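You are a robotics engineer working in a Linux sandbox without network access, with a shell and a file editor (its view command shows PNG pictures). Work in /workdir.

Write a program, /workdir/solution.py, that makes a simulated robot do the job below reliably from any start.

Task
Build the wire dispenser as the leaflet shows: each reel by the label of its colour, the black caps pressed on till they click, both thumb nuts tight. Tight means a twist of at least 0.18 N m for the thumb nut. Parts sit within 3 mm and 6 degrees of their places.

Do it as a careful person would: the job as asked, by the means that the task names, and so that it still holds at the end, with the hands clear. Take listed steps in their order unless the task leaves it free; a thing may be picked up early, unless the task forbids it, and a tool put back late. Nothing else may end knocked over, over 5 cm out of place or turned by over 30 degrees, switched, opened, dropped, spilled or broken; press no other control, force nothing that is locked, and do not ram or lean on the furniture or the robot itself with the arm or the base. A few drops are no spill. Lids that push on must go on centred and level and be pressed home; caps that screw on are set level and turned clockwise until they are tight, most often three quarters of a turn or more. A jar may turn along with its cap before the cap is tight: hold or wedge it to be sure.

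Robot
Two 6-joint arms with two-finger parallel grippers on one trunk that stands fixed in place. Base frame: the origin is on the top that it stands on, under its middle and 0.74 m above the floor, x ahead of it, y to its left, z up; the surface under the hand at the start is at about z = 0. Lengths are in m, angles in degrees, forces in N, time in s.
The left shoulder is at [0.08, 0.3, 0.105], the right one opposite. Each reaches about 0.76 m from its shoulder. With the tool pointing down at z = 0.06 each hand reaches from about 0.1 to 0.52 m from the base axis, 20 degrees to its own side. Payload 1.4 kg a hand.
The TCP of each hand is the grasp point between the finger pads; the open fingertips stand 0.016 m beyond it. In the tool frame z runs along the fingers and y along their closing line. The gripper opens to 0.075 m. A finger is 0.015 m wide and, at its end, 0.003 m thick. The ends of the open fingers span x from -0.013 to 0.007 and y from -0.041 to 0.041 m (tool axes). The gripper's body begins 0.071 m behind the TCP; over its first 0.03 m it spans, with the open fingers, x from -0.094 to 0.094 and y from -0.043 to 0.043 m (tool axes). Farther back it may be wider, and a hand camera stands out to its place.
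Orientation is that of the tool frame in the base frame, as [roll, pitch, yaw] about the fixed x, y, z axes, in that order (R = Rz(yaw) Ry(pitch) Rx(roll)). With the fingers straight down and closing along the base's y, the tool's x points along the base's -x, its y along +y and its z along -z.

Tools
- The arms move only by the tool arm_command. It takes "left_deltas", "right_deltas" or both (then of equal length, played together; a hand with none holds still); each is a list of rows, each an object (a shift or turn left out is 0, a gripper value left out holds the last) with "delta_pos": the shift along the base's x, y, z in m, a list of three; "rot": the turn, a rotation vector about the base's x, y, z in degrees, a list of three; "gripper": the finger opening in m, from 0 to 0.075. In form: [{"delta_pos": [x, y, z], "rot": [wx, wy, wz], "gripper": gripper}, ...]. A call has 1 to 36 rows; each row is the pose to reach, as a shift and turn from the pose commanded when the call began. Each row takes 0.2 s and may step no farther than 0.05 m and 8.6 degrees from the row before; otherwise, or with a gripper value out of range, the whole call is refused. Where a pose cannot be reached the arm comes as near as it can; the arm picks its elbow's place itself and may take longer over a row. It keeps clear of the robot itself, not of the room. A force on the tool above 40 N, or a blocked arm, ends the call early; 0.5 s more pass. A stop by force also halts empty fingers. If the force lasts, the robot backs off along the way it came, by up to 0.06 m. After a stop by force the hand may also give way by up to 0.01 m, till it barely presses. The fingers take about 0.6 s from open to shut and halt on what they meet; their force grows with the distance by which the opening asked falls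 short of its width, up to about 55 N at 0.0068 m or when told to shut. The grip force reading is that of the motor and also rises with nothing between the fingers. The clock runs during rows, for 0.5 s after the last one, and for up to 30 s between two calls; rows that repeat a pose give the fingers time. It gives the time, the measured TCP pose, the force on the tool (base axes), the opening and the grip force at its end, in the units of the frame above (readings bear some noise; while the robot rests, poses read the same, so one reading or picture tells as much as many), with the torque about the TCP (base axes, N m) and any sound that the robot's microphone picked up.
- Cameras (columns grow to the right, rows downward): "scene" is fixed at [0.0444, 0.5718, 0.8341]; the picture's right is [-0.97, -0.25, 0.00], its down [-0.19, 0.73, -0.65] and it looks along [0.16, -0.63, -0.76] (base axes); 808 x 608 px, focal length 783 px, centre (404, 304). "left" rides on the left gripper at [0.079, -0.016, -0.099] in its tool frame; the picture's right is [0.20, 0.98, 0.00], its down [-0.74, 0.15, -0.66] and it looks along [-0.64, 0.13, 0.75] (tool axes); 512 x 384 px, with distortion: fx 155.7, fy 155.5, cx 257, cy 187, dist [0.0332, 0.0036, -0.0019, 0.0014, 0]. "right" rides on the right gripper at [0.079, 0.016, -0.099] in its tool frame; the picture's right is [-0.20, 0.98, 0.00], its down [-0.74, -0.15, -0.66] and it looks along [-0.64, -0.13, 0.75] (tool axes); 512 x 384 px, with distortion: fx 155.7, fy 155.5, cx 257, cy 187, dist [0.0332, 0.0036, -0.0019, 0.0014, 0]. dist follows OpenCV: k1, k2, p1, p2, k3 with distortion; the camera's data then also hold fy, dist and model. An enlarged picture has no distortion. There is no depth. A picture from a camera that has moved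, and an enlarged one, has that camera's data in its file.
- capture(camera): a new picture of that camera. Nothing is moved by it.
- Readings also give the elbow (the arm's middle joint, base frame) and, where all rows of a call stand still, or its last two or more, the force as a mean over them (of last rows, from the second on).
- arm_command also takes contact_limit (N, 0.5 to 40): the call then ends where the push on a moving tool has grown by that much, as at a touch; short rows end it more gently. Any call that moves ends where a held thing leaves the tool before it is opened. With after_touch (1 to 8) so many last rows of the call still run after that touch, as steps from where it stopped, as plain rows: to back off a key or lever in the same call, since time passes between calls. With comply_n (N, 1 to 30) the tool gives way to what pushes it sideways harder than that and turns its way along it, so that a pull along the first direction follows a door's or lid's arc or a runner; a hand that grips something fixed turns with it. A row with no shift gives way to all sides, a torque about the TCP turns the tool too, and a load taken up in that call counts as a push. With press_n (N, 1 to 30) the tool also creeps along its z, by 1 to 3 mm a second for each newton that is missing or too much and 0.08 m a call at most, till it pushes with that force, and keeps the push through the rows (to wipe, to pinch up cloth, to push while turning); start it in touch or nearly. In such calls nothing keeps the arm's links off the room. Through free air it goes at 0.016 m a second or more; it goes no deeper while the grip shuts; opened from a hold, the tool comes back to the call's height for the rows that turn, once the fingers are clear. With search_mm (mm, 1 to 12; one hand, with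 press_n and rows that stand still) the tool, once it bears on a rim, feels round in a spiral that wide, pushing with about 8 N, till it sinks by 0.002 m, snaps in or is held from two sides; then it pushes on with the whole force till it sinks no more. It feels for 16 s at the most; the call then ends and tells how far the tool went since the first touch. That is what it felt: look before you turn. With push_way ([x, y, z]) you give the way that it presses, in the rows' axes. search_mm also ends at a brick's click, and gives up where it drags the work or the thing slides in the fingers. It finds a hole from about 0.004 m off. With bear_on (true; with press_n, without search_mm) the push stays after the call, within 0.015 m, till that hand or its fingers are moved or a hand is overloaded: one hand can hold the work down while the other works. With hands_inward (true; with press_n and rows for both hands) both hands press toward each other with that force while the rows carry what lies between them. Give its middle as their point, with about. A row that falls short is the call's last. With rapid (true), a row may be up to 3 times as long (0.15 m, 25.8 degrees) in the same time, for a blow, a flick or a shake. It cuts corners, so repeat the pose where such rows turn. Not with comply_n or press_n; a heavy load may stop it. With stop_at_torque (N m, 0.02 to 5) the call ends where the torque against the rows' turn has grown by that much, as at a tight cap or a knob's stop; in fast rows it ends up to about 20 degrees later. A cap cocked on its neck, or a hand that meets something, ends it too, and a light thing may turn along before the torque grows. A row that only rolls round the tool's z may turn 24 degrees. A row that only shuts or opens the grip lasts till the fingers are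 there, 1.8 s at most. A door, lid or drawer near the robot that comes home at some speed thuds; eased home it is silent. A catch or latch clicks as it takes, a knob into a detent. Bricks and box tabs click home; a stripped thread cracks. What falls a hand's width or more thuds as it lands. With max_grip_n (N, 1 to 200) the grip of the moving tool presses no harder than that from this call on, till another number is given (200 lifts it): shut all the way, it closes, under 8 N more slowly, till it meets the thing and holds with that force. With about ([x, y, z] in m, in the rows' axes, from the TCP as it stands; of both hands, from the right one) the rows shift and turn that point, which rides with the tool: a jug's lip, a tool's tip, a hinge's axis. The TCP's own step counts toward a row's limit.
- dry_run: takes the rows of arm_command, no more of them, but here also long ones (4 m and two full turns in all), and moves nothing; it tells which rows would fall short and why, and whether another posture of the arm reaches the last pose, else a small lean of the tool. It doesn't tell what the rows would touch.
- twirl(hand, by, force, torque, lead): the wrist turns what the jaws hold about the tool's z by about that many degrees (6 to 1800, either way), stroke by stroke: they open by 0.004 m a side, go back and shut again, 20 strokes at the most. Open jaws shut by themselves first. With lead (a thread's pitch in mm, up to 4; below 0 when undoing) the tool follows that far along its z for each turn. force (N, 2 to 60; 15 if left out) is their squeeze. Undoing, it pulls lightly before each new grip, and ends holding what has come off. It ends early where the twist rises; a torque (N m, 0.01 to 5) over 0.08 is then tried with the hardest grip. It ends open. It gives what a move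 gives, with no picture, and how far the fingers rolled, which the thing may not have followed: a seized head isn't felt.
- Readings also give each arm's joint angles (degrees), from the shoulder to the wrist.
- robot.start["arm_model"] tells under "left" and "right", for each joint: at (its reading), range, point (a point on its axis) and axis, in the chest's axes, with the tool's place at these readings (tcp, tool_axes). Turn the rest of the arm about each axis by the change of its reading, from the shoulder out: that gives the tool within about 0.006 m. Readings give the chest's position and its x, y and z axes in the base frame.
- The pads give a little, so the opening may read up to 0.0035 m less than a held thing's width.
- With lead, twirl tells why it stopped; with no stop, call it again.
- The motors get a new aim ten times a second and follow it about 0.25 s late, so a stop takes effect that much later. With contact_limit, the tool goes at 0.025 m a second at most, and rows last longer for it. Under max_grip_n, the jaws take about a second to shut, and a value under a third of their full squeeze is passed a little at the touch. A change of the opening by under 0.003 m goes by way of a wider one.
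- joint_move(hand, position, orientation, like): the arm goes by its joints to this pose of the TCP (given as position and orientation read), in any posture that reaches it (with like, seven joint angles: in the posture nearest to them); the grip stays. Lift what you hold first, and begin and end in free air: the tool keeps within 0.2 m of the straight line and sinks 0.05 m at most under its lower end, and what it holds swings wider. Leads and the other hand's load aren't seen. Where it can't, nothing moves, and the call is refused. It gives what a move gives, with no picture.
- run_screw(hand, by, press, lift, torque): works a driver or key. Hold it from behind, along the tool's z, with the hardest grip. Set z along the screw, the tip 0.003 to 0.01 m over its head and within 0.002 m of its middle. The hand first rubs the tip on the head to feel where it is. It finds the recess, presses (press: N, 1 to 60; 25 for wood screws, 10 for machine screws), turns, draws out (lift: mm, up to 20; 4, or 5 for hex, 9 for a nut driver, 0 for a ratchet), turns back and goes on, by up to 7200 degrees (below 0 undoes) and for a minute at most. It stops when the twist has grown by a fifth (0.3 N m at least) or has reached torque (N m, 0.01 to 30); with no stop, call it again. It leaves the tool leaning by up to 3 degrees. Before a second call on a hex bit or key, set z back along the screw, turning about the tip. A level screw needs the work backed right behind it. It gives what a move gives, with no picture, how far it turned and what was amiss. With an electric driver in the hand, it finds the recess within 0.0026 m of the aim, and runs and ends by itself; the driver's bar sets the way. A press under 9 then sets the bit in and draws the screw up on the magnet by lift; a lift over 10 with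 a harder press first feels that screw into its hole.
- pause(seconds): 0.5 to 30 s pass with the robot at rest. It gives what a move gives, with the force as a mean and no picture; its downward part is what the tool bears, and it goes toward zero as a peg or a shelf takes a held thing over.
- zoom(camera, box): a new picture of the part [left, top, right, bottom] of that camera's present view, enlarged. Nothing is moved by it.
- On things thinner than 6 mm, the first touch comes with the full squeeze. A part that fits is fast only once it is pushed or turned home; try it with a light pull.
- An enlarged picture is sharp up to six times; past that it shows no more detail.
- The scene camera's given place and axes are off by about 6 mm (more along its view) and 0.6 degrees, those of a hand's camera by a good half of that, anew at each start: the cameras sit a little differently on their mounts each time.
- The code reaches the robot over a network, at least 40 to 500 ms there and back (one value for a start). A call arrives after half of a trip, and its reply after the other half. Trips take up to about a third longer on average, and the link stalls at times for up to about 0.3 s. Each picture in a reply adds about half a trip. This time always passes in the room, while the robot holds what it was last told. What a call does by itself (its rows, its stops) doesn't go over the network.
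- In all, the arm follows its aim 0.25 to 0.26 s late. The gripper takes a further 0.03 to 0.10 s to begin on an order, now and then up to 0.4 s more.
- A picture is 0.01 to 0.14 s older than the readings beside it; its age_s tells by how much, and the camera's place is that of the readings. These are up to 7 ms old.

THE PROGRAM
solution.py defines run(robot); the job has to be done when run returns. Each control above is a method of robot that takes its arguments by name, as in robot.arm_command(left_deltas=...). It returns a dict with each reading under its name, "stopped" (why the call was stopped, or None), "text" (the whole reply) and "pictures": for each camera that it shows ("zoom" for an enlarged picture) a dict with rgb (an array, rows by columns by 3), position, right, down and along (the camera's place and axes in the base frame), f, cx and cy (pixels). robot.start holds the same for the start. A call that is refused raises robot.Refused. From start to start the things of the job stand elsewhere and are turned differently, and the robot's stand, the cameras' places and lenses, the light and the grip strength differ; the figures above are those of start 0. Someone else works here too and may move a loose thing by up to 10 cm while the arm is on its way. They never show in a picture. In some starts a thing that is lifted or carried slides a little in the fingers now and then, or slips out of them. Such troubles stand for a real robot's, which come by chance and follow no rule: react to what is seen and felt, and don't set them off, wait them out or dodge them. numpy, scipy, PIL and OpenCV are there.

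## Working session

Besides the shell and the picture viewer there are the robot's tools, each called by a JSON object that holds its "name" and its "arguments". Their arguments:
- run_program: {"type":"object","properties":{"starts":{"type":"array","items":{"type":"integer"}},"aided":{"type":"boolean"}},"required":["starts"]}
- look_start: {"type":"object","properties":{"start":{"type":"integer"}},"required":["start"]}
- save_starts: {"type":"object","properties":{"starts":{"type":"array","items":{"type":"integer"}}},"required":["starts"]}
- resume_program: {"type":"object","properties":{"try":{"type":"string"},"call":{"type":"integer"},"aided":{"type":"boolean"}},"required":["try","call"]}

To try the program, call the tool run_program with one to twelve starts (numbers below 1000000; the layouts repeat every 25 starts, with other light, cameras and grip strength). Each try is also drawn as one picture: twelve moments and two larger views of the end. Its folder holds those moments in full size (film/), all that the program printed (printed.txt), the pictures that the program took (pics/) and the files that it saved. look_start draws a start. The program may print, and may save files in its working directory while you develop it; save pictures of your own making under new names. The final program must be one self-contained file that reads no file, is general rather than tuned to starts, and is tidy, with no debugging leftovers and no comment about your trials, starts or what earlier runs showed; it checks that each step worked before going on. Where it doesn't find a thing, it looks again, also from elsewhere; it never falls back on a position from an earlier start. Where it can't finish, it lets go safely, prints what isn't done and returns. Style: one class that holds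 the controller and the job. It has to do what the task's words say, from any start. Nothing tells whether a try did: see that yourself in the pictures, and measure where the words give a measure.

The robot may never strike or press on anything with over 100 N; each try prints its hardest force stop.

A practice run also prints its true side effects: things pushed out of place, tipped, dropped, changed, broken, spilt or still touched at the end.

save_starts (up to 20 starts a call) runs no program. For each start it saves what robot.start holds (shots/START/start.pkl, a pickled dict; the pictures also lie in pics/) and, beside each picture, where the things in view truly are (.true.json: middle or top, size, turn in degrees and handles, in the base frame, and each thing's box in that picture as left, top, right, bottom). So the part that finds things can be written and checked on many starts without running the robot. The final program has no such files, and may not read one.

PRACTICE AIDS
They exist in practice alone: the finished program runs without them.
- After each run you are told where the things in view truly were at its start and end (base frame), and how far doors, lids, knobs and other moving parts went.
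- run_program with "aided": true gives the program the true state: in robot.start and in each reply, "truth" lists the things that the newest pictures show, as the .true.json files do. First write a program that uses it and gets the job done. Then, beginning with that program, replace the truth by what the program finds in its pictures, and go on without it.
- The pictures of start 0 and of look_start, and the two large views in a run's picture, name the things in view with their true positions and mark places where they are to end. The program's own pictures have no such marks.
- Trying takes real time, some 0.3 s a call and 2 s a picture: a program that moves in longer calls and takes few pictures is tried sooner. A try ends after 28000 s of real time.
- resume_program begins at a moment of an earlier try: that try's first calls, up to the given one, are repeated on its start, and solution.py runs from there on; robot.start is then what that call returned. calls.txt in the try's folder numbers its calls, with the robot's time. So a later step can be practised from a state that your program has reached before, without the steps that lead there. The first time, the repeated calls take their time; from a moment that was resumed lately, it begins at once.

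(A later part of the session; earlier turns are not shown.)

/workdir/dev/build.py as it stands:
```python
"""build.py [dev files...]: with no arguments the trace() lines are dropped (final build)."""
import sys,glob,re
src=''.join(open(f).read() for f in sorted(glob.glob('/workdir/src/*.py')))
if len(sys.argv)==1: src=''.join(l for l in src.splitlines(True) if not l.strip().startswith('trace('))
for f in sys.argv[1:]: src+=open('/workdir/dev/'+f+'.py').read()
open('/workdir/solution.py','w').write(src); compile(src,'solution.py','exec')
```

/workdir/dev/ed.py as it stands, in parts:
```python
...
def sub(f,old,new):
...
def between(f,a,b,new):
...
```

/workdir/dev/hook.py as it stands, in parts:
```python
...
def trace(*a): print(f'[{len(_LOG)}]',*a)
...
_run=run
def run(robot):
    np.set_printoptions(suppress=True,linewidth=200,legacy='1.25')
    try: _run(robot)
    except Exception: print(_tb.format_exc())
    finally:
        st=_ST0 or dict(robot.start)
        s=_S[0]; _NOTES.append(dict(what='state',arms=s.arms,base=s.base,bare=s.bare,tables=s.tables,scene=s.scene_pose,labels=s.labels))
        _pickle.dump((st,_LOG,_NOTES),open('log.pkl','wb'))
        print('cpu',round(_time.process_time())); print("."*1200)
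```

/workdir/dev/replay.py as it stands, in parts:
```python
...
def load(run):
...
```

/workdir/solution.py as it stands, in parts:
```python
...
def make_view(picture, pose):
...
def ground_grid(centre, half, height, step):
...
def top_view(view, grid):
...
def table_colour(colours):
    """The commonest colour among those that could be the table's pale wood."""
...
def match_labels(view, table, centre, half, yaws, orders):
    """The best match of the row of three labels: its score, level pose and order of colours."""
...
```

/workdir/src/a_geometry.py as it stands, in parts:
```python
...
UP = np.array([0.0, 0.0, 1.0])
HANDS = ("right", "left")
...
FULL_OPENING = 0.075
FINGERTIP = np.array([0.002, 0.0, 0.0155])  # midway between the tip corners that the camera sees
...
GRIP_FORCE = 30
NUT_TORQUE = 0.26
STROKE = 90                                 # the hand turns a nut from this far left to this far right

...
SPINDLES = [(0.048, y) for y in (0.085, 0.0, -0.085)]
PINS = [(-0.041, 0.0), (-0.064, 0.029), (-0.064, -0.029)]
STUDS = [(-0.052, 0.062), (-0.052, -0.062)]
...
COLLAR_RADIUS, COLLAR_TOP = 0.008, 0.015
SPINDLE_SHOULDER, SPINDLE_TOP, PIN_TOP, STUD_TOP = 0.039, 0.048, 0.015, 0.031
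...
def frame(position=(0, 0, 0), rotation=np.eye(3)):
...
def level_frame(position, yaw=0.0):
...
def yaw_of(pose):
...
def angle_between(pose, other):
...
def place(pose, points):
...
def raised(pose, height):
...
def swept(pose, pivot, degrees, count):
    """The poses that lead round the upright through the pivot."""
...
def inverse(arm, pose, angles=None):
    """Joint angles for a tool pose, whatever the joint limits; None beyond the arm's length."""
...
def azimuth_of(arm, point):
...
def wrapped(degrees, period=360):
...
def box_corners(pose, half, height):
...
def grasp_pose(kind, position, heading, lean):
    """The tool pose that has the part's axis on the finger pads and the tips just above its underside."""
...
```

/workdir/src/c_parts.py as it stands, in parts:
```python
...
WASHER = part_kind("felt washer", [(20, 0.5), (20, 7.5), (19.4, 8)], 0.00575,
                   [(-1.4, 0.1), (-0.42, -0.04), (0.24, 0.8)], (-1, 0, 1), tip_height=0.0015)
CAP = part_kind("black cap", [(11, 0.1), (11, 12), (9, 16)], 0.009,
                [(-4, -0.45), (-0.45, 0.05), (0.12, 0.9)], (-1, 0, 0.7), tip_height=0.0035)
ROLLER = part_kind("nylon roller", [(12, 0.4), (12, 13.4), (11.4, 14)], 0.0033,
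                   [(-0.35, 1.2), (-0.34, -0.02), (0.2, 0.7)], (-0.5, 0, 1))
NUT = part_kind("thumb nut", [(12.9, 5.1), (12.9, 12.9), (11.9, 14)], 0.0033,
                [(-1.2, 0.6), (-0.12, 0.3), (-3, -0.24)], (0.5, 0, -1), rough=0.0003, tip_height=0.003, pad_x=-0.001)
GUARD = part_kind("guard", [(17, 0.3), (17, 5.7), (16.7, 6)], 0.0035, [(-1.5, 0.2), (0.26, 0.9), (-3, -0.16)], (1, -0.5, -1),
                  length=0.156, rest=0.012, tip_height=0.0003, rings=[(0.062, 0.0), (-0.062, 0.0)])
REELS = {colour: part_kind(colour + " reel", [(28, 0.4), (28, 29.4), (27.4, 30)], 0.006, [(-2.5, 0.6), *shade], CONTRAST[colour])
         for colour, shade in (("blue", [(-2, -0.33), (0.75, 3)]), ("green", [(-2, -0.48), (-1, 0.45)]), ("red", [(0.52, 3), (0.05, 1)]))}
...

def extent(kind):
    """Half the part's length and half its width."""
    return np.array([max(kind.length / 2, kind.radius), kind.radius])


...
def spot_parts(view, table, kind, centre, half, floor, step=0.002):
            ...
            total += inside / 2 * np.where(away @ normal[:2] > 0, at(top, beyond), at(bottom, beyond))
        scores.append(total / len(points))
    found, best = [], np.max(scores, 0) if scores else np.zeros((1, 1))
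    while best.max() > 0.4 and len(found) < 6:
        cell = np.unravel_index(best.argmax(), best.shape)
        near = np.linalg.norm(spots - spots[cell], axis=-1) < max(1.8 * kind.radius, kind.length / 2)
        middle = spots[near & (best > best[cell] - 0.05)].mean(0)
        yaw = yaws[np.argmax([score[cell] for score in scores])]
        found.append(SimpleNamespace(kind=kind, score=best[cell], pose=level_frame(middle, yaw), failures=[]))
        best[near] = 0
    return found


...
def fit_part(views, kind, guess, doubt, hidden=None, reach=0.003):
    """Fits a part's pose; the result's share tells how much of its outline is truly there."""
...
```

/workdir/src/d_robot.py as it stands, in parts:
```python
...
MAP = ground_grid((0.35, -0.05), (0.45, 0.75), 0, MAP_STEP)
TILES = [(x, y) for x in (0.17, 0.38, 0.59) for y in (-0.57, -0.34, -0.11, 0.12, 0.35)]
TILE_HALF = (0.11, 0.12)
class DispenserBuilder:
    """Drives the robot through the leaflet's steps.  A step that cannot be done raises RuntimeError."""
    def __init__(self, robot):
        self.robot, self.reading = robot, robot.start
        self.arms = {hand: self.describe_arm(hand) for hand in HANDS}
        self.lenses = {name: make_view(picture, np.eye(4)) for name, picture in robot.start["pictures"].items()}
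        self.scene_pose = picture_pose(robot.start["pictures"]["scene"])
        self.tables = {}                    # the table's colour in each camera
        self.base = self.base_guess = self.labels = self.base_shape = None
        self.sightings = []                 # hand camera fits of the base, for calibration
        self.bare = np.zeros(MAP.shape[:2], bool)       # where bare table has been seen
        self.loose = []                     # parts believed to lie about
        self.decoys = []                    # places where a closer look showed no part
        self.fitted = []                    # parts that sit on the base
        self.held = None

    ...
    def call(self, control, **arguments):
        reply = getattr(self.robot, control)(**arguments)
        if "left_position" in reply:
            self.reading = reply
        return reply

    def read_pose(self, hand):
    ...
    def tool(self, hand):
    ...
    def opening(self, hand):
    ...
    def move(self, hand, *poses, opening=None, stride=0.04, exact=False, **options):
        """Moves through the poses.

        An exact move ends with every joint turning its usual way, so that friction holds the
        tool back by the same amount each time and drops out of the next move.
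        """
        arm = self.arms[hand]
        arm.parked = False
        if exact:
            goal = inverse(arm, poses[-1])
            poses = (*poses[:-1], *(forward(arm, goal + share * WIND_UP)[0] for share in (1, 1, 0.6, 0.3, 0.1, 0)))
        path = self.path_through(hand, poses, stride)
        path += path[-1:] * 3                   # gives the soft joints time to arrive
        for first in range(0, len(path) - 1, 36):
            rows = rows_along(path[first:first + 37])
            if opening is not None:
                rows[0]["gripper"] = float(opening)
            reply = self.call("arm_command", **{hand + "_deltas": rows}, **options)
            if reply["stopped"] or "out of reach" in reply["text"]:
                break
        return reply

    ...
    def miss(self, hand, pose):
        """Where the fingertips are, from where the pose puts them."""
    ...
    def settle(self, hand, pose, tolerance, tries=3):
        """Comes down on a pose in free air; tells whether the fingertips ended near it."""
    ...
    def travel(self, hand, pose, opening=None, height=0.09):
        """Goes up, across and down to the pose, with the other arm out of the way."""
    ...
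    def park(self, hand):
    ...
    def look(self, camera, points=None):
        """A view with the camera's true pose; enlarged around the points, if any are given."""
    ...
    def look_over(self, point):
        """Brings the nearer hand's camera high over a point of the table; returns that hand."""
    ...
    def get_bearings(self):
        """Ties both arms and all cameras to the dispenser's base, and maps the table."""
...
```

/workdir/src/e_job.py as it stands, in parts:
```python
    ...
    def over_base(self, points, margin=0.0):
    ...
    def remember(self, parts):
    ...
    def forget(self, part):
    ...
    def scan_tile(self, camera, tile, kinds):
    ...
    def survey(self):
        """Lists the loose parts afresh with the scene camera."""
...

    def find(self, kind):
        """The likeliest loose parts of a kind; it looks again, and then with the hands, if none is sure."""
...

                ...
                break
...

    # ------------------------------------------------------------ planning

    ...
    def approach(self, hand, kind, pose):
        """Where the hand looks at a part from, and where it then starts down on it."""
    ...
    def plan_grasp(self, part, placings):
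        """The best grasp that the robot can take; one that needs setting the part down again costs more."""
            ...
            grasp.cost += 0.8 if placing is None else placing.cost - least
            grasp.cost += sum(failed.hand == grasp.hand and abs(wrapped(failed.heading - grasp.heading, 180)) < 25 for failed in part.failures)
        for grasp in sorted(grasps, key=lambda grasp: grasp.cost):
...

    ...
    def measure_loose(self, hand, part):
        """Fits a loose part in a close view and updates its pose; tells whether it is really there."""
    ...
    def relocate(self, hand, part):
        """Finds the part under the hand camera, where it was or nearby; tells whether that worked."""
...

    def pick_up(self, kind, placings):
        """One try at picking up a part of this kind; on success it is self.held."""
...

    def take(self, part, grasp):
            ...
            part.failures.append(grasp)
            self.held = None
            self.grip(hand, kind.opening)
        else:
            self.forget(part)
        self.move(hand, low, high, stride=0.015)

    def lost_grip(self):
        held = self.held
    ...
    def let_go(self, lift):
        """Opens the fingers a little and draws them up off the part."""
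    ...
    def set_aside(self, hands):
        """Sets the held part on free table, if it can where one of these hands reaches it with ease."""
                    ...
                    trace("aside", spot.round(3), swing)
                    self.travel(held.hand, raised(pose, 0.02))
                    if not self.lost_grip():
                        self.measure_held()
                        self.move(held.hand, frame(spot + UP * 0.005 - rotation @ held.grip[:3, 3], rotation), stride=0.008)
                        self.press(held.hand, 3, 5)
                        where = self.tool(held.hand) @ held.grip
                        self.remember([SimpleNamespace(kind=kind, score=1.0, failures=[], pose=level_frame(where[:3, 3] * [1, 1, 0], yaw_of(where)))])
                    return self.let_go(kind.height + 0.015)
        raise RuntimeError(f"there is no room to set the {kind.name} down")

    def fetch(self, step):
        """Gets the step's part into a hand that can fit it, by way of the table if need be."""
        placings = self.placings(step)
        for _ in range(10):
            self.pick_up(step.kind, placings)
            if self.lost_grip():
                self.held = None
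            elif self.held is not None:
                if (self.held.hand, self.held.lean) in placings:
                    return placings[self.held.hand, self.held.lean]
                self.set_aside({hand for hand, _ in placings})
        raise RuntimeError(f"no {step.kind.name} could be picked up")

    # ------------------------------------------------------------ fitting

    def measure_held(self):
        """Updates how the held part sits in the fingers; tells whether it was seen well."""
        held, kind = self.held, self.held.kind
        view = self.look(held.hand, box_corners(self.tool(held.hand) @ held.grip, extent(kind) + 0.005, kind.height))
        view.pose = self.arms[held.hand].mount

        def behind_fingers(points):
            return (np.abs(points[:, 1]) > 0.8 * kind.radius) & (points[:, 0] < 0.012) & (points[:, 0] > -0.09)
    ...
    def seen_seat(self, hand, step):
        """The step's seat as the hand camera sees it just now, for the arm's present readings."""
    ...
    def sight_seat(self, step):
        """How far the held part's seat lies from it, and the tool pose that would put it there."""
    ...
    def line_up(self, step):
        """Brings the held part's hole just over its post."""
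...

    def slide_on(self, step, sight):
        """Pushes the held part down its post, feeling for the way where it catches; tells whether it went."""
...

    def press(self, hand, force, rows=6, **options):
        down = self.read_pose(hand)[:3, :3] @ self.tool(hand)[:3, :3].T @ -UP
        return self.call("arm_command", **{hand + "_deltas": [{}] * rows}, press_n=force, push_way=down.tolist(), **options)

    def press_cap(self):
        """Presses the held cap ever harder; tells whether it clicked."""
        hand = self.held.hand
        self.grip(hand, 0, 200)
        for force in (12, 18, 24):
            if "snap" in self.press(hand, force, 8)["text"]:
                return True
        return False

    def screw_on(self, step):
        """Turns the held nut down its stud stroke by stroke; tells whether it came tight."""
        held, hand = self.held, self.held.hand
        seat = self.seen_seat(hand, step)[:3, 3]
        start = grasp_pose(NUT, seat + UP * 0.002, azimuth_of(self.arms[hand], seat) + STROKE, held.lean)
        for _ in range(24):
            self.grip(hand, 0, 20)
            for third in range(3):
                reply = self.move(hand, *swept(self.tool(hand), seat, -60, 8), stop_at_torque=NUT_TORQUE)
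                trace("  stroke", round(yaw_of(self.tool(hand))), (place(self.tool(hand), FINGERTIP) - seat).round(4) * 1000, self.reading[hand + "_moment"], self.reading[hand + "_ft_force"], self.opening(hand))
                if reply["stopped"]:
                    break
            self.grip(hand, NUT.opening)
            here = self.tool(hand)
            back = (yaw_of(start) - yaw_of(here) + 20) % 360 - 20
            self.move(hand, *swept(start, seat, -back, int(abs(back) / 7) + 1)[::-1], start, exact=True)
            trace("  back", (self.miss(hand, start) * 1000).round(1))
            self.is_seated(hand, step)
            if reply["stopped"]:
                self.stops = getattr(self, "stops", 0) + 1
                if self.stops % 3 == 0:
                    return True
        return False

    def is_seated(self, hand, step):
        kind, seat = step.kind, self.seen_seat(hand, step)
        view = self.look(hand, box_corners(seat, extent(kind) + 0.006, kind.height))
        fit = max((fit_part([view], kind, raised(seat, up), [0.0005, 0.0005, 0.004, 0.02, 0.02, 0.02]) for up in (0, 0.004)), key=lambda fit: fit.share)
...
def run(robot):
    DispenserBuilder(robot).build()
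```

```bash
cd /workdir
cat dev/ed.py; cat > /tmp/e1.py <<'E'
from ed import *
sub(A,"NUT_TORQUE = 0.26\n","NUT_GRIP, NUT_TORQUE = 45, 0.35\n")
between(J,"    def find(self, kind):","    # ------------------------------------------------------------ planning",'''    def search(self, kind):
        """Looks ever more widely for a kind of part; after each look it yields the score that will then do."""
        yield 0.78
        for least in (0.62, 0.5):
            self.survey()
            yield least
            for tile in sorted(TILES, key=lambda tile: self.bare[(np.abs(MAP[..., :2] - tile) < TILE_HALF).all(-1)].mean() + (tile[0] > 0.5)):
                self.scan_tile(self.look_over(np.array(tile)), tile, [kind])
                yield least

    def likeliest(self, kind, least):
        parts = [part for part in self.loose if part.kind is kind and part.score > least]
        return [part for part in parts if part.score > min(max(other.score for other in parts) - 0.1, 0.78)]

''')
sub(J,"grasp.cost += sum(failed.hand","grasp.cost += 0.3 * sum(failed.hand")
between(J,"    def pick_up(self, kind, placings):","    def lost_grip(self):",'''    def pick_up(self, parts, placings):
        """One try at picking up one of these parts, first of all one that lies on the base."""
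        plans = [(part, self.plan_grasp(part, placings)) for part in parts]
        part, grasp = min(plans, key=lambda plan: np.inf if plan[1] is None else plan[1].cost - 9 * self.over_base(plan[0].pose[:3, 3]))
        for _ in range(3):
            if grasp is None:
                break
            trace("pick", part.kind.name, part.pose[:3, 3].round(3), grasp.hand, round(grasp.heading), grasp.lean, round(grasp.cost, 2), "direct" if (grasp.hand, grasp.lean) in placings else "relay")
            expected = part.pose
            self.travel(grasp.hand, self.approach(grasp.hand, part.kind, grasp.pose)[0], part.kind.opening)
            if not self.relocate(grasp.hand, part):
                break
            earlier, grasp = grasp, self.plan_grasp(part, placings)
            if grasp is not None and grasp.hand == earlier.hand and np.linalg.norm(part.pose[:2, 3] - expected[:2, 3]) < 0.03:
                return self.take(part, grasp)
        self.forget(part)
        self.decoys.append(part)

    def take(self, part, grasp):
        kind, hand = part.kind, grasp.hand
        high, low = self.approach(hand, kind, grasp.pose)
        self.move(hand, *([high] if angle_between(self.tool(hand), low) > 6 else []), low, stride=0.02, exact=True)
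        if self.measure_loose(hand, part) and self.close_on(part, grasp):
            self.forget(part)
        else:
            part.failures.append(grasp)
        self.move(hand, low, high, stride=0.015)

    def close_on(self, part, grasp):
        """Lowers the open fingers round a part and shuts them; tells whether it is now self.held."""
        kind, hand = part.kind, grasp.hand
        heading = grasp.heading + (wrapped(yaw_of(part.pose) - grasp.heading, 180) if kind.length else 0)
        pose = grasp_pose(kind, part.pose[:3, 3], heading, grasp.lean)
        if self.settle(hand, self.approach(hand, kind, pose)[1], 0.001, 2):
            for _ in range(3):
                self.move(hand, pose, stride=0.008)
                trace("    down", (self.miss(hand, pose) * 1000).round(1))
                if not 0.001 < self.miss(hand, pose)[2] < 0.005:
                    break
        if np.all(np.abs(self.miss(hand, pose)) < [0.004, 0.004, 0.003]):
            grip = np.linalg.inv(self.tool(hand)) @ level_frame(part.pose[:3, 3], heading)
            self.held = SimpleNamespace(kind=kind, hand=hand, lean=grasp.lean, grip=frame((0, -grip[1, 3], 0)) @ grip)
            self.grip(hand, 0)
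        trace("take", round(grasp.heading), grasp.lean, self.opening(hand), self.reading[hand + "_ft_force"])
        if self.lost_grip():
            self.held = None
            self.grip(hand, kind.opening)
        return self.held is not None

''')
between(J,"    def fetch(self, step):","    # ------------------------------------------------------------ fitting",'''    def fetch(self, step):
        """Gets the step's part into a hand that can fit it, by way of the table if need be."""
        kind, placings = step.kind, self.placings(step)
        search = self.search(kind)
        least = next(search)
        for _ in range(14):
            while not self.likeliest(kind, least):
                least = next(search, None)
                if least is None:
                    raise RuntimeError(f"no loose {kind.name} was found")
            self.pick_up(self.likeliest(kind, least), placings)
            if self.held is not None and not self.lost_grip():
                if (self.held.hand, self.held.lean) in placings:
                    return placings[self.held.hand, self.held.lean]
                self.set_aside({hand for hand, _ in placings})
            if self.lost_grip():
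                trace("LOST", kind.name)
                self.let_go(0.01)
                self.survey()
        raise RuntimeError(f"no {kind.name} could be picked up")

''')
sub(J,'''                    self.travel(held.hand, raised(pose, 0.02))
                    if not self.lost_grip():
                        self.measure_held()
                        self.move(held.hand, frame(spot + UP * 0.005 - rotation @ held.grip[:3, 3], rotation), stride=0.008)
                        self.press(held.hand, 3, 5)
                        where = self.tool(held.hand) @ held.grip
                        self.remember([SimpleNamespace(kind=kind, score=1.0, failures=[], pose=level_frame(where[:3, 3] * [1, 1, 0], yaw_of(where)))])
                    return self.let_go(kind.height + 0.015)
        raise RuntimeError(f"there is no room to set the {kind.name} down")
''','''                    self.travel(held.hand, raised(pose, 0.02))
                    return self.set_down(spot, rotation)
        raise RuntimeError(f"there is no room to set the {kind.name} down")

    def set_down(self, spot, rotation):
        held = self.held
        if not self.lost_grip():
            self.measure_held()
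            self.move(held.hand, frame(spot + UP * 0.005 - rotation @ held.grip[:3, 3], rotation), stride=0.008)
        if not self.lost_grip():
            self.press(held.hand, 3, 5)
            where = self.tool(held.hand) @ held.grip
            self.remember([loose_part(held.kind, level_frame(where[:3, 3] * [1, 1, 0], yaw_of(where)))])
            self.let_go(held.kind.height + 0.015)
''')
sub(C,"found.append(SimpleNamespace(kind=kind, score=best[cell], pose=level_frame(middle, yaw), failures=[]))","found.append(loose_part(kind, level_frame(middle, yaw), best[cell]))")
sub(C,"def extent(kind):",'''def loose_part(kind, pose, score=1.0):
    return SimpleNamespace(kind=kind, pose=pose, score=score, failures=[])


def extent(kind):''')
between(J,"    def slide_on(self, step, sight):","def run(robot):",'''    def press(self, hand, force, rows=6, **options):
        down = self.read_pose(hand)[:3, :3] @ self.tool(hand)[:3, :3].T @ -UP
        return self.call("arm_command", **{hand + "_deltas": [{}] * rows}, press_n=force, push_way=down.tolist(), **options)

    def slide_on(self, step, height):
        """Pushes the held part down its post, feeling for the way where it catches; tells whether it went."""
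        hand = self.held.hand
        self.press(hand, 5, int(np.clip(height / 0.003, 2, 30)) + 2)
        for tries_left in range(2, -1, -1):
            home = not self.lost_grip() and self.sight_seat(step).height < step.slack
            if home or self.lost_grip() or not tries_left:
                return home
            self.press(hand, 8, search_mm=3)

    def put_on(self, step):
        """Gets the held part on its post, lifting it off again where it will not go; tells whether it went."""
        for _ in range(3):
            sight = None if self.lost_grip() else self.line_up(step)
            if self.lost_grip():
                return False
            if self.slide_on(step, sight.height):
                return True
            self.move(self.held.hand, raised(sight.pose, step.rise + 0.008), stride=0.01)
        return False

    def press_cap(self):
        """Presses the held cap ever harder till it clicks."""
        self.grip(self.held.hand, 0, 200)
        for force in (12, 18, 24):
            if not self.clicked and not self.lost_grip():
                self.press(self.held.hand, force, 8)

    def screw_on(self, step):
        """Turns the held nut down its stud; tells whether two strokes in a row were stopped by its twist."""
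        hand, stops = self.held.hand, 0
        seat = self.seen_seat(hand, step)[:3, 3]
        start = grasp_pose(NUT, seat + UP * 0.001, azimuth_of(self.arms[hand], seat) + STROKE, self.held.lean)
        for _ in range(18):
            self.grip(hand, 0, NUT_GRIP)
            if self.lost_grip():
                break
            reply = self.move(hand, *swept(self.tool(hand), seat, -2 * STROKE, 30), stop_at_torque=NUT_TORQUE)
            stops = stops + 1 if "torque grew" in reply["text"] else 0
            trace("  stroke", round(yaw_of(self.tool(hand))), (place(self.tool(hand), FINGERTIP) - seat).round(4) * 1000, self.reading[hand + "_moment"], self.reading[hand + "_ft_force"], self.opening(hand))
            if stops == 2 or self.lost_grip():
                break
            self.grip(hand, NUT.opening)
            back = (yaw_of(start) - yaw_of(self.tool(hand)) + 20) % 360 - 20
            self.move(hand, *swept(start, seat, -back, int(abs(back) / 7) + 1)[::-1], start)
            self.settle(hand, start, 0.0015)
        return stops == 2

    def make_fast(self, step):
        """Presses a cap home or tightens a nut; tells whether the part needs no more of that."""
        holding = self.held is not None and not self.lost_grip()
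        if step.kind is CAP:
            if holding:
                self.press_cap()
            return self.clicked
        return step.kind is not NUT or (holding and self.screw_on(step))

    def inspect(self, step, placing):
        """The part that is on the step's post, with its height over the seat; None if there is none."""
        kind, hand = step.kind, placing.hand
        for second_look in (False, True):
            if second_look or np.linalg.norm(self.miss(hand, placing.pose)[:2]) > 0.02:
                self.travel(hand, raised(placing.pose, step.rise + 0.02), FULL_OPENING)
            seat = self.seen_seat(hand, step)
            view = self.look(hand, box_corners(seat, extent(kind) + 0.006, kind.height + step.rise * second_look))
            fits = [fit_part([view], kind, raised(seat, up), [0.0005, 0.0005, 0.004, 0.02, 0.02, 0.02])
                    for up in np.arange(0, step.rise + 0.002 if second_look else 0.005, 0.004)]
            fit = max(fits, key=lambda fit: fit.share)
            trace("seated", kind.name, round(fit.share, 2), ((fit.pose - seat)[:3, 3] * 1000).round(1), np.degrees(fit.step[3:]).round(1))
            if fit.share > 0.55:
                return SimpleNamespace(kind=kind, pose=fit.pose, height=(fit.pose - seat)[2, 3])
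        return None

    def finish(self, step, placing):
        """Works the part home and lets go; tells whether it is then seen in its place, or lost."""
        for _ in range(4):
            fast = self.make_fast(step)
            if self.held is not None:
                self.let_go(step.kind.height + 0.012)
            part = self.inspect(step, placing)
            if part is None or (fast and part.height < 0.0024):
                return part is not None
            self.grip(placing.hand, step.kind.opening)
            if self.close_on(part, placing):
                self.slide_on(step, part.height)
        raise RuntimeError(f"the {step.kind.name} will not go home")

    def fit(self, step):
        """Does one step of the leaflet, afresh where the part is lost or will not go on."""
        for _ in range(6):
            placing = self.fetch(step)
            self.clicked = False
            self.travel(placing.hand, raised(placing.pose, step.rise + 0.01))
            if not self.put_on(step) and not self.lost_grip():
                self.set_aside({placing.hand})
                if self.held is None:
                    continue
            if self.finish(step, placing):
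                self.fitted.append(SimpleNamespace(kind=step.kind, pose=self.base @ step.seat))
                return
            trace("LOST", step.kind.name)
            self.survey()
        raise RuntimeError(f"the {step.kind.name} would not go on")

    # ------------------------------------------------------------ the job

    def steps(self):
        """The leaflet's steps.  rise is how far the post stands over the seat, slack how high a loose part may rest."""
        def step(kind, point, height, post_top, yaw=0, slack=0.004):
            return SimpleNamespace(kind=kind, seat=level_frame((*point, height), yaw), rise=post_top - height, slack=slack)

        return ([step(WASHER, point, 0, SPINDLE_TOP) for point in SPINDLES]
                + [step(REELS[colour], point, WASHER.height, SPINDLE_TOP) for colour, point in zip(self.labels, SPINDLES)]
                + [step(CAP, point, SPINDLE_SHOULDER, SPINDLE_TOP, slack=0.006) for point in SPINDLES]
                + [step(ROLLER, point, 0, PIN_TOP) for point in PINS]
                + [step(GUARD, np.mean(STUDS, 0), COLLAR_TOP, STUD_TOP, yaw=90)]
                + [step(NUT, point, COLLAR_TOP + GUARD.height, STUD_TOP, slack=0.008) for point in STUDS])

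    def build(self):
        self.get_bearings()
        for step in self.steps():
            trace("=====", step.kind.name, step.seat[:2, 3], self.reading["time"])
            self.fit(step)

    def put_away(self):
        """Sets down whatever is still in a hand."""
        if self.held is not None and not self.lost_grip():
            self.set_aside(HANDS)

    def withdraw(self):
        if self.held is not None:
            self.let_go(0.03)
        for hand in HANDS:
            self.park(hand)

    def work(self):
        for stage in (self.build, self.put_away, self.withdraw):
            try:
                stage()
            except (RuntimeError, np.linalg.LinAlgError, self.robot.Refused) as trouble:
                print(f"Stopped: {trouble}.")
        undone = [step.kind.name for step in self.steps()[len(self.fitted):]]
        print("Not fitted: " + ", ".join(undone) + "." if undone else "The wire dispenser is built.")


''')
sub(J,"DispenserBuilder(robot).build()","DispenserBuilder(robot).work()")
sub(D,"        self.base = self.base_guess = self.labels = self.base_shape = None\n","        self.base = self.base_guess = self.base_shape = None\n        self.labels = tuple(REELS)          # the labels' colours from left to right, once they are read\n")
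sub(D,"        self.held = None\n\n","        self.held = None\n        self.clicked = False                # whether the present part has been heard to snap on\n\n")
sub(D,'''            self.reading = reply
        return reply''','''            self.reading = reply
        self.clicked |= "snap" in reply["text"]
        return reply''')
sub(D,'''        if exact:
            goal = inverse(arm, poses[-1])
            poses''','''        goal = inverse(arm, poses[-1])
        if exact and goal is not None:
            poses''')
E
PYTHONPATH=dev python3 /tmp/e1.py && python3 dev/build.py hook && python3 -c "import solution" && grep -h "heard" runs/009_start21/printed.txt | cut -c1-300 | head; grep -h -i "heard" runs/0{09,11,13}*/printed.txt | sed 's/.*heard/heard/' | cut -c1-60 | sort | uniq -c
```

```text
A,B,C,D,J=('/workdir/src/'+n+'.py' for n in('a_geometry','b_vision','c_parts','d_robot','e_job'))
def sub(f,old,new):
    s=open(f).read(); assert s.count(old)==1,(f,old[:60],s.count(old)); open(f,'w').write(s.replace(old,new))
def between(f,a,b,new):
    s=open(f).read(); i=s.index(a); j=s.index(b,i+1); open(f,'w').write(s[:i]+new+s[j:])
  #510 t=688.2 arm_command: None | heard: snap
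  #658 t=854.1 arm_command: None | heard: snap
      4 heard: snap
```

```bash
cd /workdir/dev && python3 - <<'E'
from replay import *
st,L,N=load('009_start21')
for c,a,r in L:
    if 'heard' in r['text']: print({k:v for k,v in r.items() if k not in('pictures','text') and not k.startswith(('left','right','chest'))}); break
for c,a,r in L:
    if 'search_mm' in a: print(r['text'].split('\n')[-3:]); 
lay=pickle.load(open('layouts.pkl','rb')); print(type(lay)); k=list(lay)[0] if isinstance(lay,dict) else 0; print(str(lay[k])[:900])
E
grep -l layouts *.py; cat t22.py | head -60
```

```text
{'stopped': None, 'time': 688.2, 'heard': 'snap'}
['the left tool went since the first touch: [-0.0003, -0.0002, -0.0001]', 'chest position: [-0.0, 0.0, 0.1051]', 'chest axes: [[1.0, 0.0, 0.0001], [0.0, 1.0, 0.0], [-0.0001, 0.0, 1.0]]']
['chest position: [-0.0, 0.0, 0.1051]', 'chest axes: [[1.0, 0.0, 0.0001], [0.0, 1.0, 0.0], [-0.0001, 0.0, 1.0]]', 'stopped in row 6 (left hand): it sank and bears again, or is held from two sides; the commanded pose is now the measured one']
['the left tool went since the first touch: [0.0009, -0.0003, -0.0008]', 'chest position: [-0.0, 0.0, 0.1051]', 'chest axes: [[1.0, 0.0, 0.0001], [0.0, 1.0, 0.0], [-0.0001, 0.0, 1.0]]']
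['chest position: [-0.0, 0.0, 0.1051]', 'chest axes: [[1.0, 0.0, 0.0001], [0.0, 1.0, 0.0], [-0.0001, 0.0, 1.0]]', 'stops so far: 1, the hardest at 40 N']
['chest position: [-0.0, 0.0, 0.1051]', 'chest axes: [[1.0, 0.0, 0.0001], [0.0, 1.0, 0.0], [-0.0001, 0.0, 1.0]]', 'stops so far: 1, the hardest at 40 N']
<class 'dict'>
[{'name': 'felt washer', 'centre': [0.466, 0.155, 0.004], 'size': [0.04, 0.038, 0.008], 'yaw': -157.0, 'tilt': 0, 'foot_top_z': [0.0, 0.008], 'box': [144, 130, 175, 156]}, {'name': 'blue wire reel', 'centre': [0.267, 0.217, 0.015], 'size': [0.056, 0.056, 0.03], 'yaw': 129.0, 'tilt': 0, 'foot_top_z': [0.0, 0.03], 'box': [200, -14, 225, -9]}, {'name': 'nylon roller', 'centre': [0.388, -0.392, 0.007], 'size': [0.024, 0.023, 0.014], 'yaw': -22.0, 'tilt': 0, 'foot_top_z': [0.0, 0.014]}, {'name': 'felt washer', 'centre': [0.218, -0.037, 0.004], 'size': [0.04, 0.038, 0.008], 'yaw': 135.0, 'tilt': 0, 'foot_top_z': [0.0, 0.008]}, {'name': 'green wire reel', 'centre': [0.56, 0.213, 0.015], 'size': [0.056, 0.056, 0.03], 'yaw': 170.0, 'tilt': 0, 'foot_top_z': [0.0, 0.03], 'box': [206, 190, 212, 209]}, {'name': 'nylon roller', 'centre': [0.22, -0.183, 0.007], 'size': [0.024, 0.023, 0.014], 'yaw': 6.0
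t14.py
from replay import *
import solution as S
f=lambda v:' '.join(f'{x:5.2f}' for x in np.degrees(v))
for run in sys.argv[1:]:
    st,L,N=load(run)
    class R: start=st
    b=S.DispenserBuilder(R()); arm=b.arms['right']
    def q(i): b.reading=L[i][2]; return b.true_angles('right'),np.radians(L[i][2]['right_joint angles'])[S.JOINTS],b.read_pose('right')
    for r in (.42,.28):
        ns=[n for n in N if n.get('r')==r]
        q0=q(ns[0]['call']-1)[0]
        P=lambda qq:S.place(S.forward(arm,qq)[0],S.FINGERTIP)
        st_=[n for n in ns if n['what']=='step']
        E=np.array([[ (S.place(q(n['call']+k)[2],S.FINGERTIP)-P(q0+n['cmd']))*1000 for k in range(3)] for n in st_])
        print(run,r,'step: sd of (meas-cmd) at 0,.5,1.5s',E.std(0).round(2).tolist(),'change',np.sqrt((np.diff(E,axis=1)**2).mean(0)).round(2).tolist())
        if run==sys.argv[1] and r==.42:
            prev=0*q0
            for n in st_[:14]:
                print('   dC',f(n['cmd']-prev),' lag',' | '.join(f(q0+n['cmd']-q(n['call']+k)[1]) for k in range(3))); prev=n['cmd']
        d=[n for n in ns if n['what']=='dither']
        E=np.array([[ (S.place(q(n['call']+k)[2],S.FINGERTIP)-P(q0+n['cmd']))*1000 for k in range(2)] for n in d])
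        J=np.array([np.degrees(q0+n['cmd']-q(n['call']+1)[1]) for n in d])
        print('   dither all',E.mean(0).round(2).tolist(),E.std(0).round(2).tolist(),J.std(0).round(2))
        for g in range(8):
            idx=np.arange(g,24,8)
            print('     amp',g%2,'n',(8,12)[g//2%2],'slow',g//4%2,E[idx,1].mean(0).round(2),E[idx,1].std(0,ddof=1).round(2),J[idx].mean(0).round(2)) if run==sys.argv[1] else 0
```

```bash
cd /workdir && PYTHONPATH=dev python3 - <<'E'
from ed import *
sub(D,'self.clicked |= "snap" in reply["text"]','self.clicked |= "snap" in (reply.get("heard") or "")')
E
python3 dev/build.py hook; cd dev; cat > t29.py <<'E'
from replay import *
import solution as S,time
from types import SimpleNamespace as NS
lay=pickle.load(open('layouts.pkl','rb'))
names={'felt washer':S.WASHER,'spindle cap':S.CAP,'nylon roller':S.ROLLER,'thumb nut':S.NUT,'roller guard':S.GUARD,**{c+' wire reel':k for c,k in S.REELS.items()}}
for n in map(int,sys.argv[1:]):
    st=pickle.load(open(f'../shots/{n}/start.pkl','rb'))
    class R: start=st
    b=S.DispenserBuilder(R()); b.bare[:]=True
    v=S.make_view(st['pictures']['scene'],b.scene_pose)
    tab=S.table_colour(S.top_view(v,S.ground_grid((0.3,0),(0.2,0.35),0,0.005)))
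    sc,pose,b.labels=S.match_labels(v,tab,(0.38,-0.05),(0.15,0.4),[0],[('blue','green','red')]); b.base=pose
    for t in lay[n]:
        if t['name'] in names:
            k=names[t['name']]; b.loose.append(S.loose_part(k,S.level_frame((*t['centre'][:2],k.rest),t['yaw'])))
    out=[]; t0=time.time()
    for step in b.steps():
        try: pl=b.placings(step)
        except RuntimeError as e: out.append(f'!!{e}'); continue
        parts=b.likeliest(step.kind,.7)
        if not parts: out.append('(none '+step.kind.name+')'); b.fitted.append(NS(kind=step.kind,pose=b.base@step.seat)); continue
        plans=[(p,b.plan_grasp(p,pl)) for p in parts]
        p,g=min(plans,key=lambda x:np.inf if x[1] is None else x[1].cost)
        if g is None: out.append(f'!!NOGRASP {step.kind.name} {p.pose[:2,3].round(3)}')
        else:
            d=(g.hand,g.lean) in pl; c=g.cost-(0 if d else .8); pc=min(x.cost for x in pl.values())
            if c>.6 or pc>.6 or not d: out.append(f'{step.kind.name[-6:]}{"" if d else "*"}'+(f'({c:.1f},{pc:.1f},{p.pose[0,3]:.2f},{p.pose[1,3]:.2f},l{g.lean})' if c>.6 or pc>.6 else ''))
        b.forget(p); b.fitted.append(NS(kind=step.kind,pose=b.base@step.seat))
    print(n,round(sc,2),b.base[:2,3].round(2),round(time.time()-t0),' '.join(out),flush=True)
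E
(python3 t29.py 0 1 2 3 4 5 6 7 8 9 10 11 12 > /tmp/p1.txt 2>&1 &) ; python3 t29.py 13 14 15 16 17 18 19 20 21 22 23 24 > /tmp/p2.txt 2>&1; sleep 20; cat /tmp/p1.txt /tmp/p2.txt
```

```text
0 0.42 [ 0.38 -0.08] 33 
1 0.15 [0.37 0.01] 25 (none nylon roller) mb nut*
2 0.4 [ 0.38 -0.28] 22 
3 0.27 [ 0.39 -0.2 ] 22 
4 0.22 [ 0.38 -0.18] 36 n reel(0.6,0.0,0.42,0.20,l36) roller(0.8,0.1,0.15,-0.32,l-20)
5 0.67 [ 0.39 -0.17] 27 n reel*
6 0.43 [ 0.38 -0.03] 32 
7 0.42 [ 0.38 -0.17] 36 n reel(0.6,0.0,0.63,0.13,l36)
8 0.71 [ 0.38 -0.09] 40 washer* (none thumb nut)
9 0.68 [ 0.37 -0.16] 30 washer*
10 0.27 [ 0.38 -0.08] 30 washer(0.7,0.0,0.47,0.30,l36)
11 0.53 [ 0.38 -0.08] 31 
12 0.66 [ 0.39 -0.04] 30 
13 0.7 [0.36 0.03] 40 washer(0.7,0.0,0.13,0.22,l36)
14 0.41 [ 0.38 -0.11] 25 d reel(0.6,0.0,0.30,0.26,l36) (none nylon roller)
15 0.69 [ 0.38 -0.29] 22 e reel(0.6,0.0,0.49,0.12,l36) roller(1.3,0.1,0.38,-0.43,l6)
16 0.44 [ 0.38 -0.19] 22 n reel* (none nylon roller)
17 0.28 [ 0.37 -0.18] 24 n reel(0.6,0.0,0.47,0.15,l36)
18 0.42 [ 0.39 -0.18] 23 (none thumb nut)
19 0.33 [ 0.38 -0.08] 32 
20 0.59 [ 0.38 -0.08] 42 washer(0.6,0.0,0.23,0.28,l36) mb nut*
21 0.74 [0.39 0.03] 33 mb nut*
22 0.45 [ 0.39 -0.08] 43 mb nut*(0.6,0.2,0.13,-0.26,l-30)
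23 0.67 [0.38 0.02] 35 mb nut*
24 0.57 [ 0.38 -0.27] 33 
```

```bash
cd /workdir
df -h /workdir | tail -1; du -sh runs
```

```text
/dev/vda        252G  2.5G   79G   4% /
995M	runs
```

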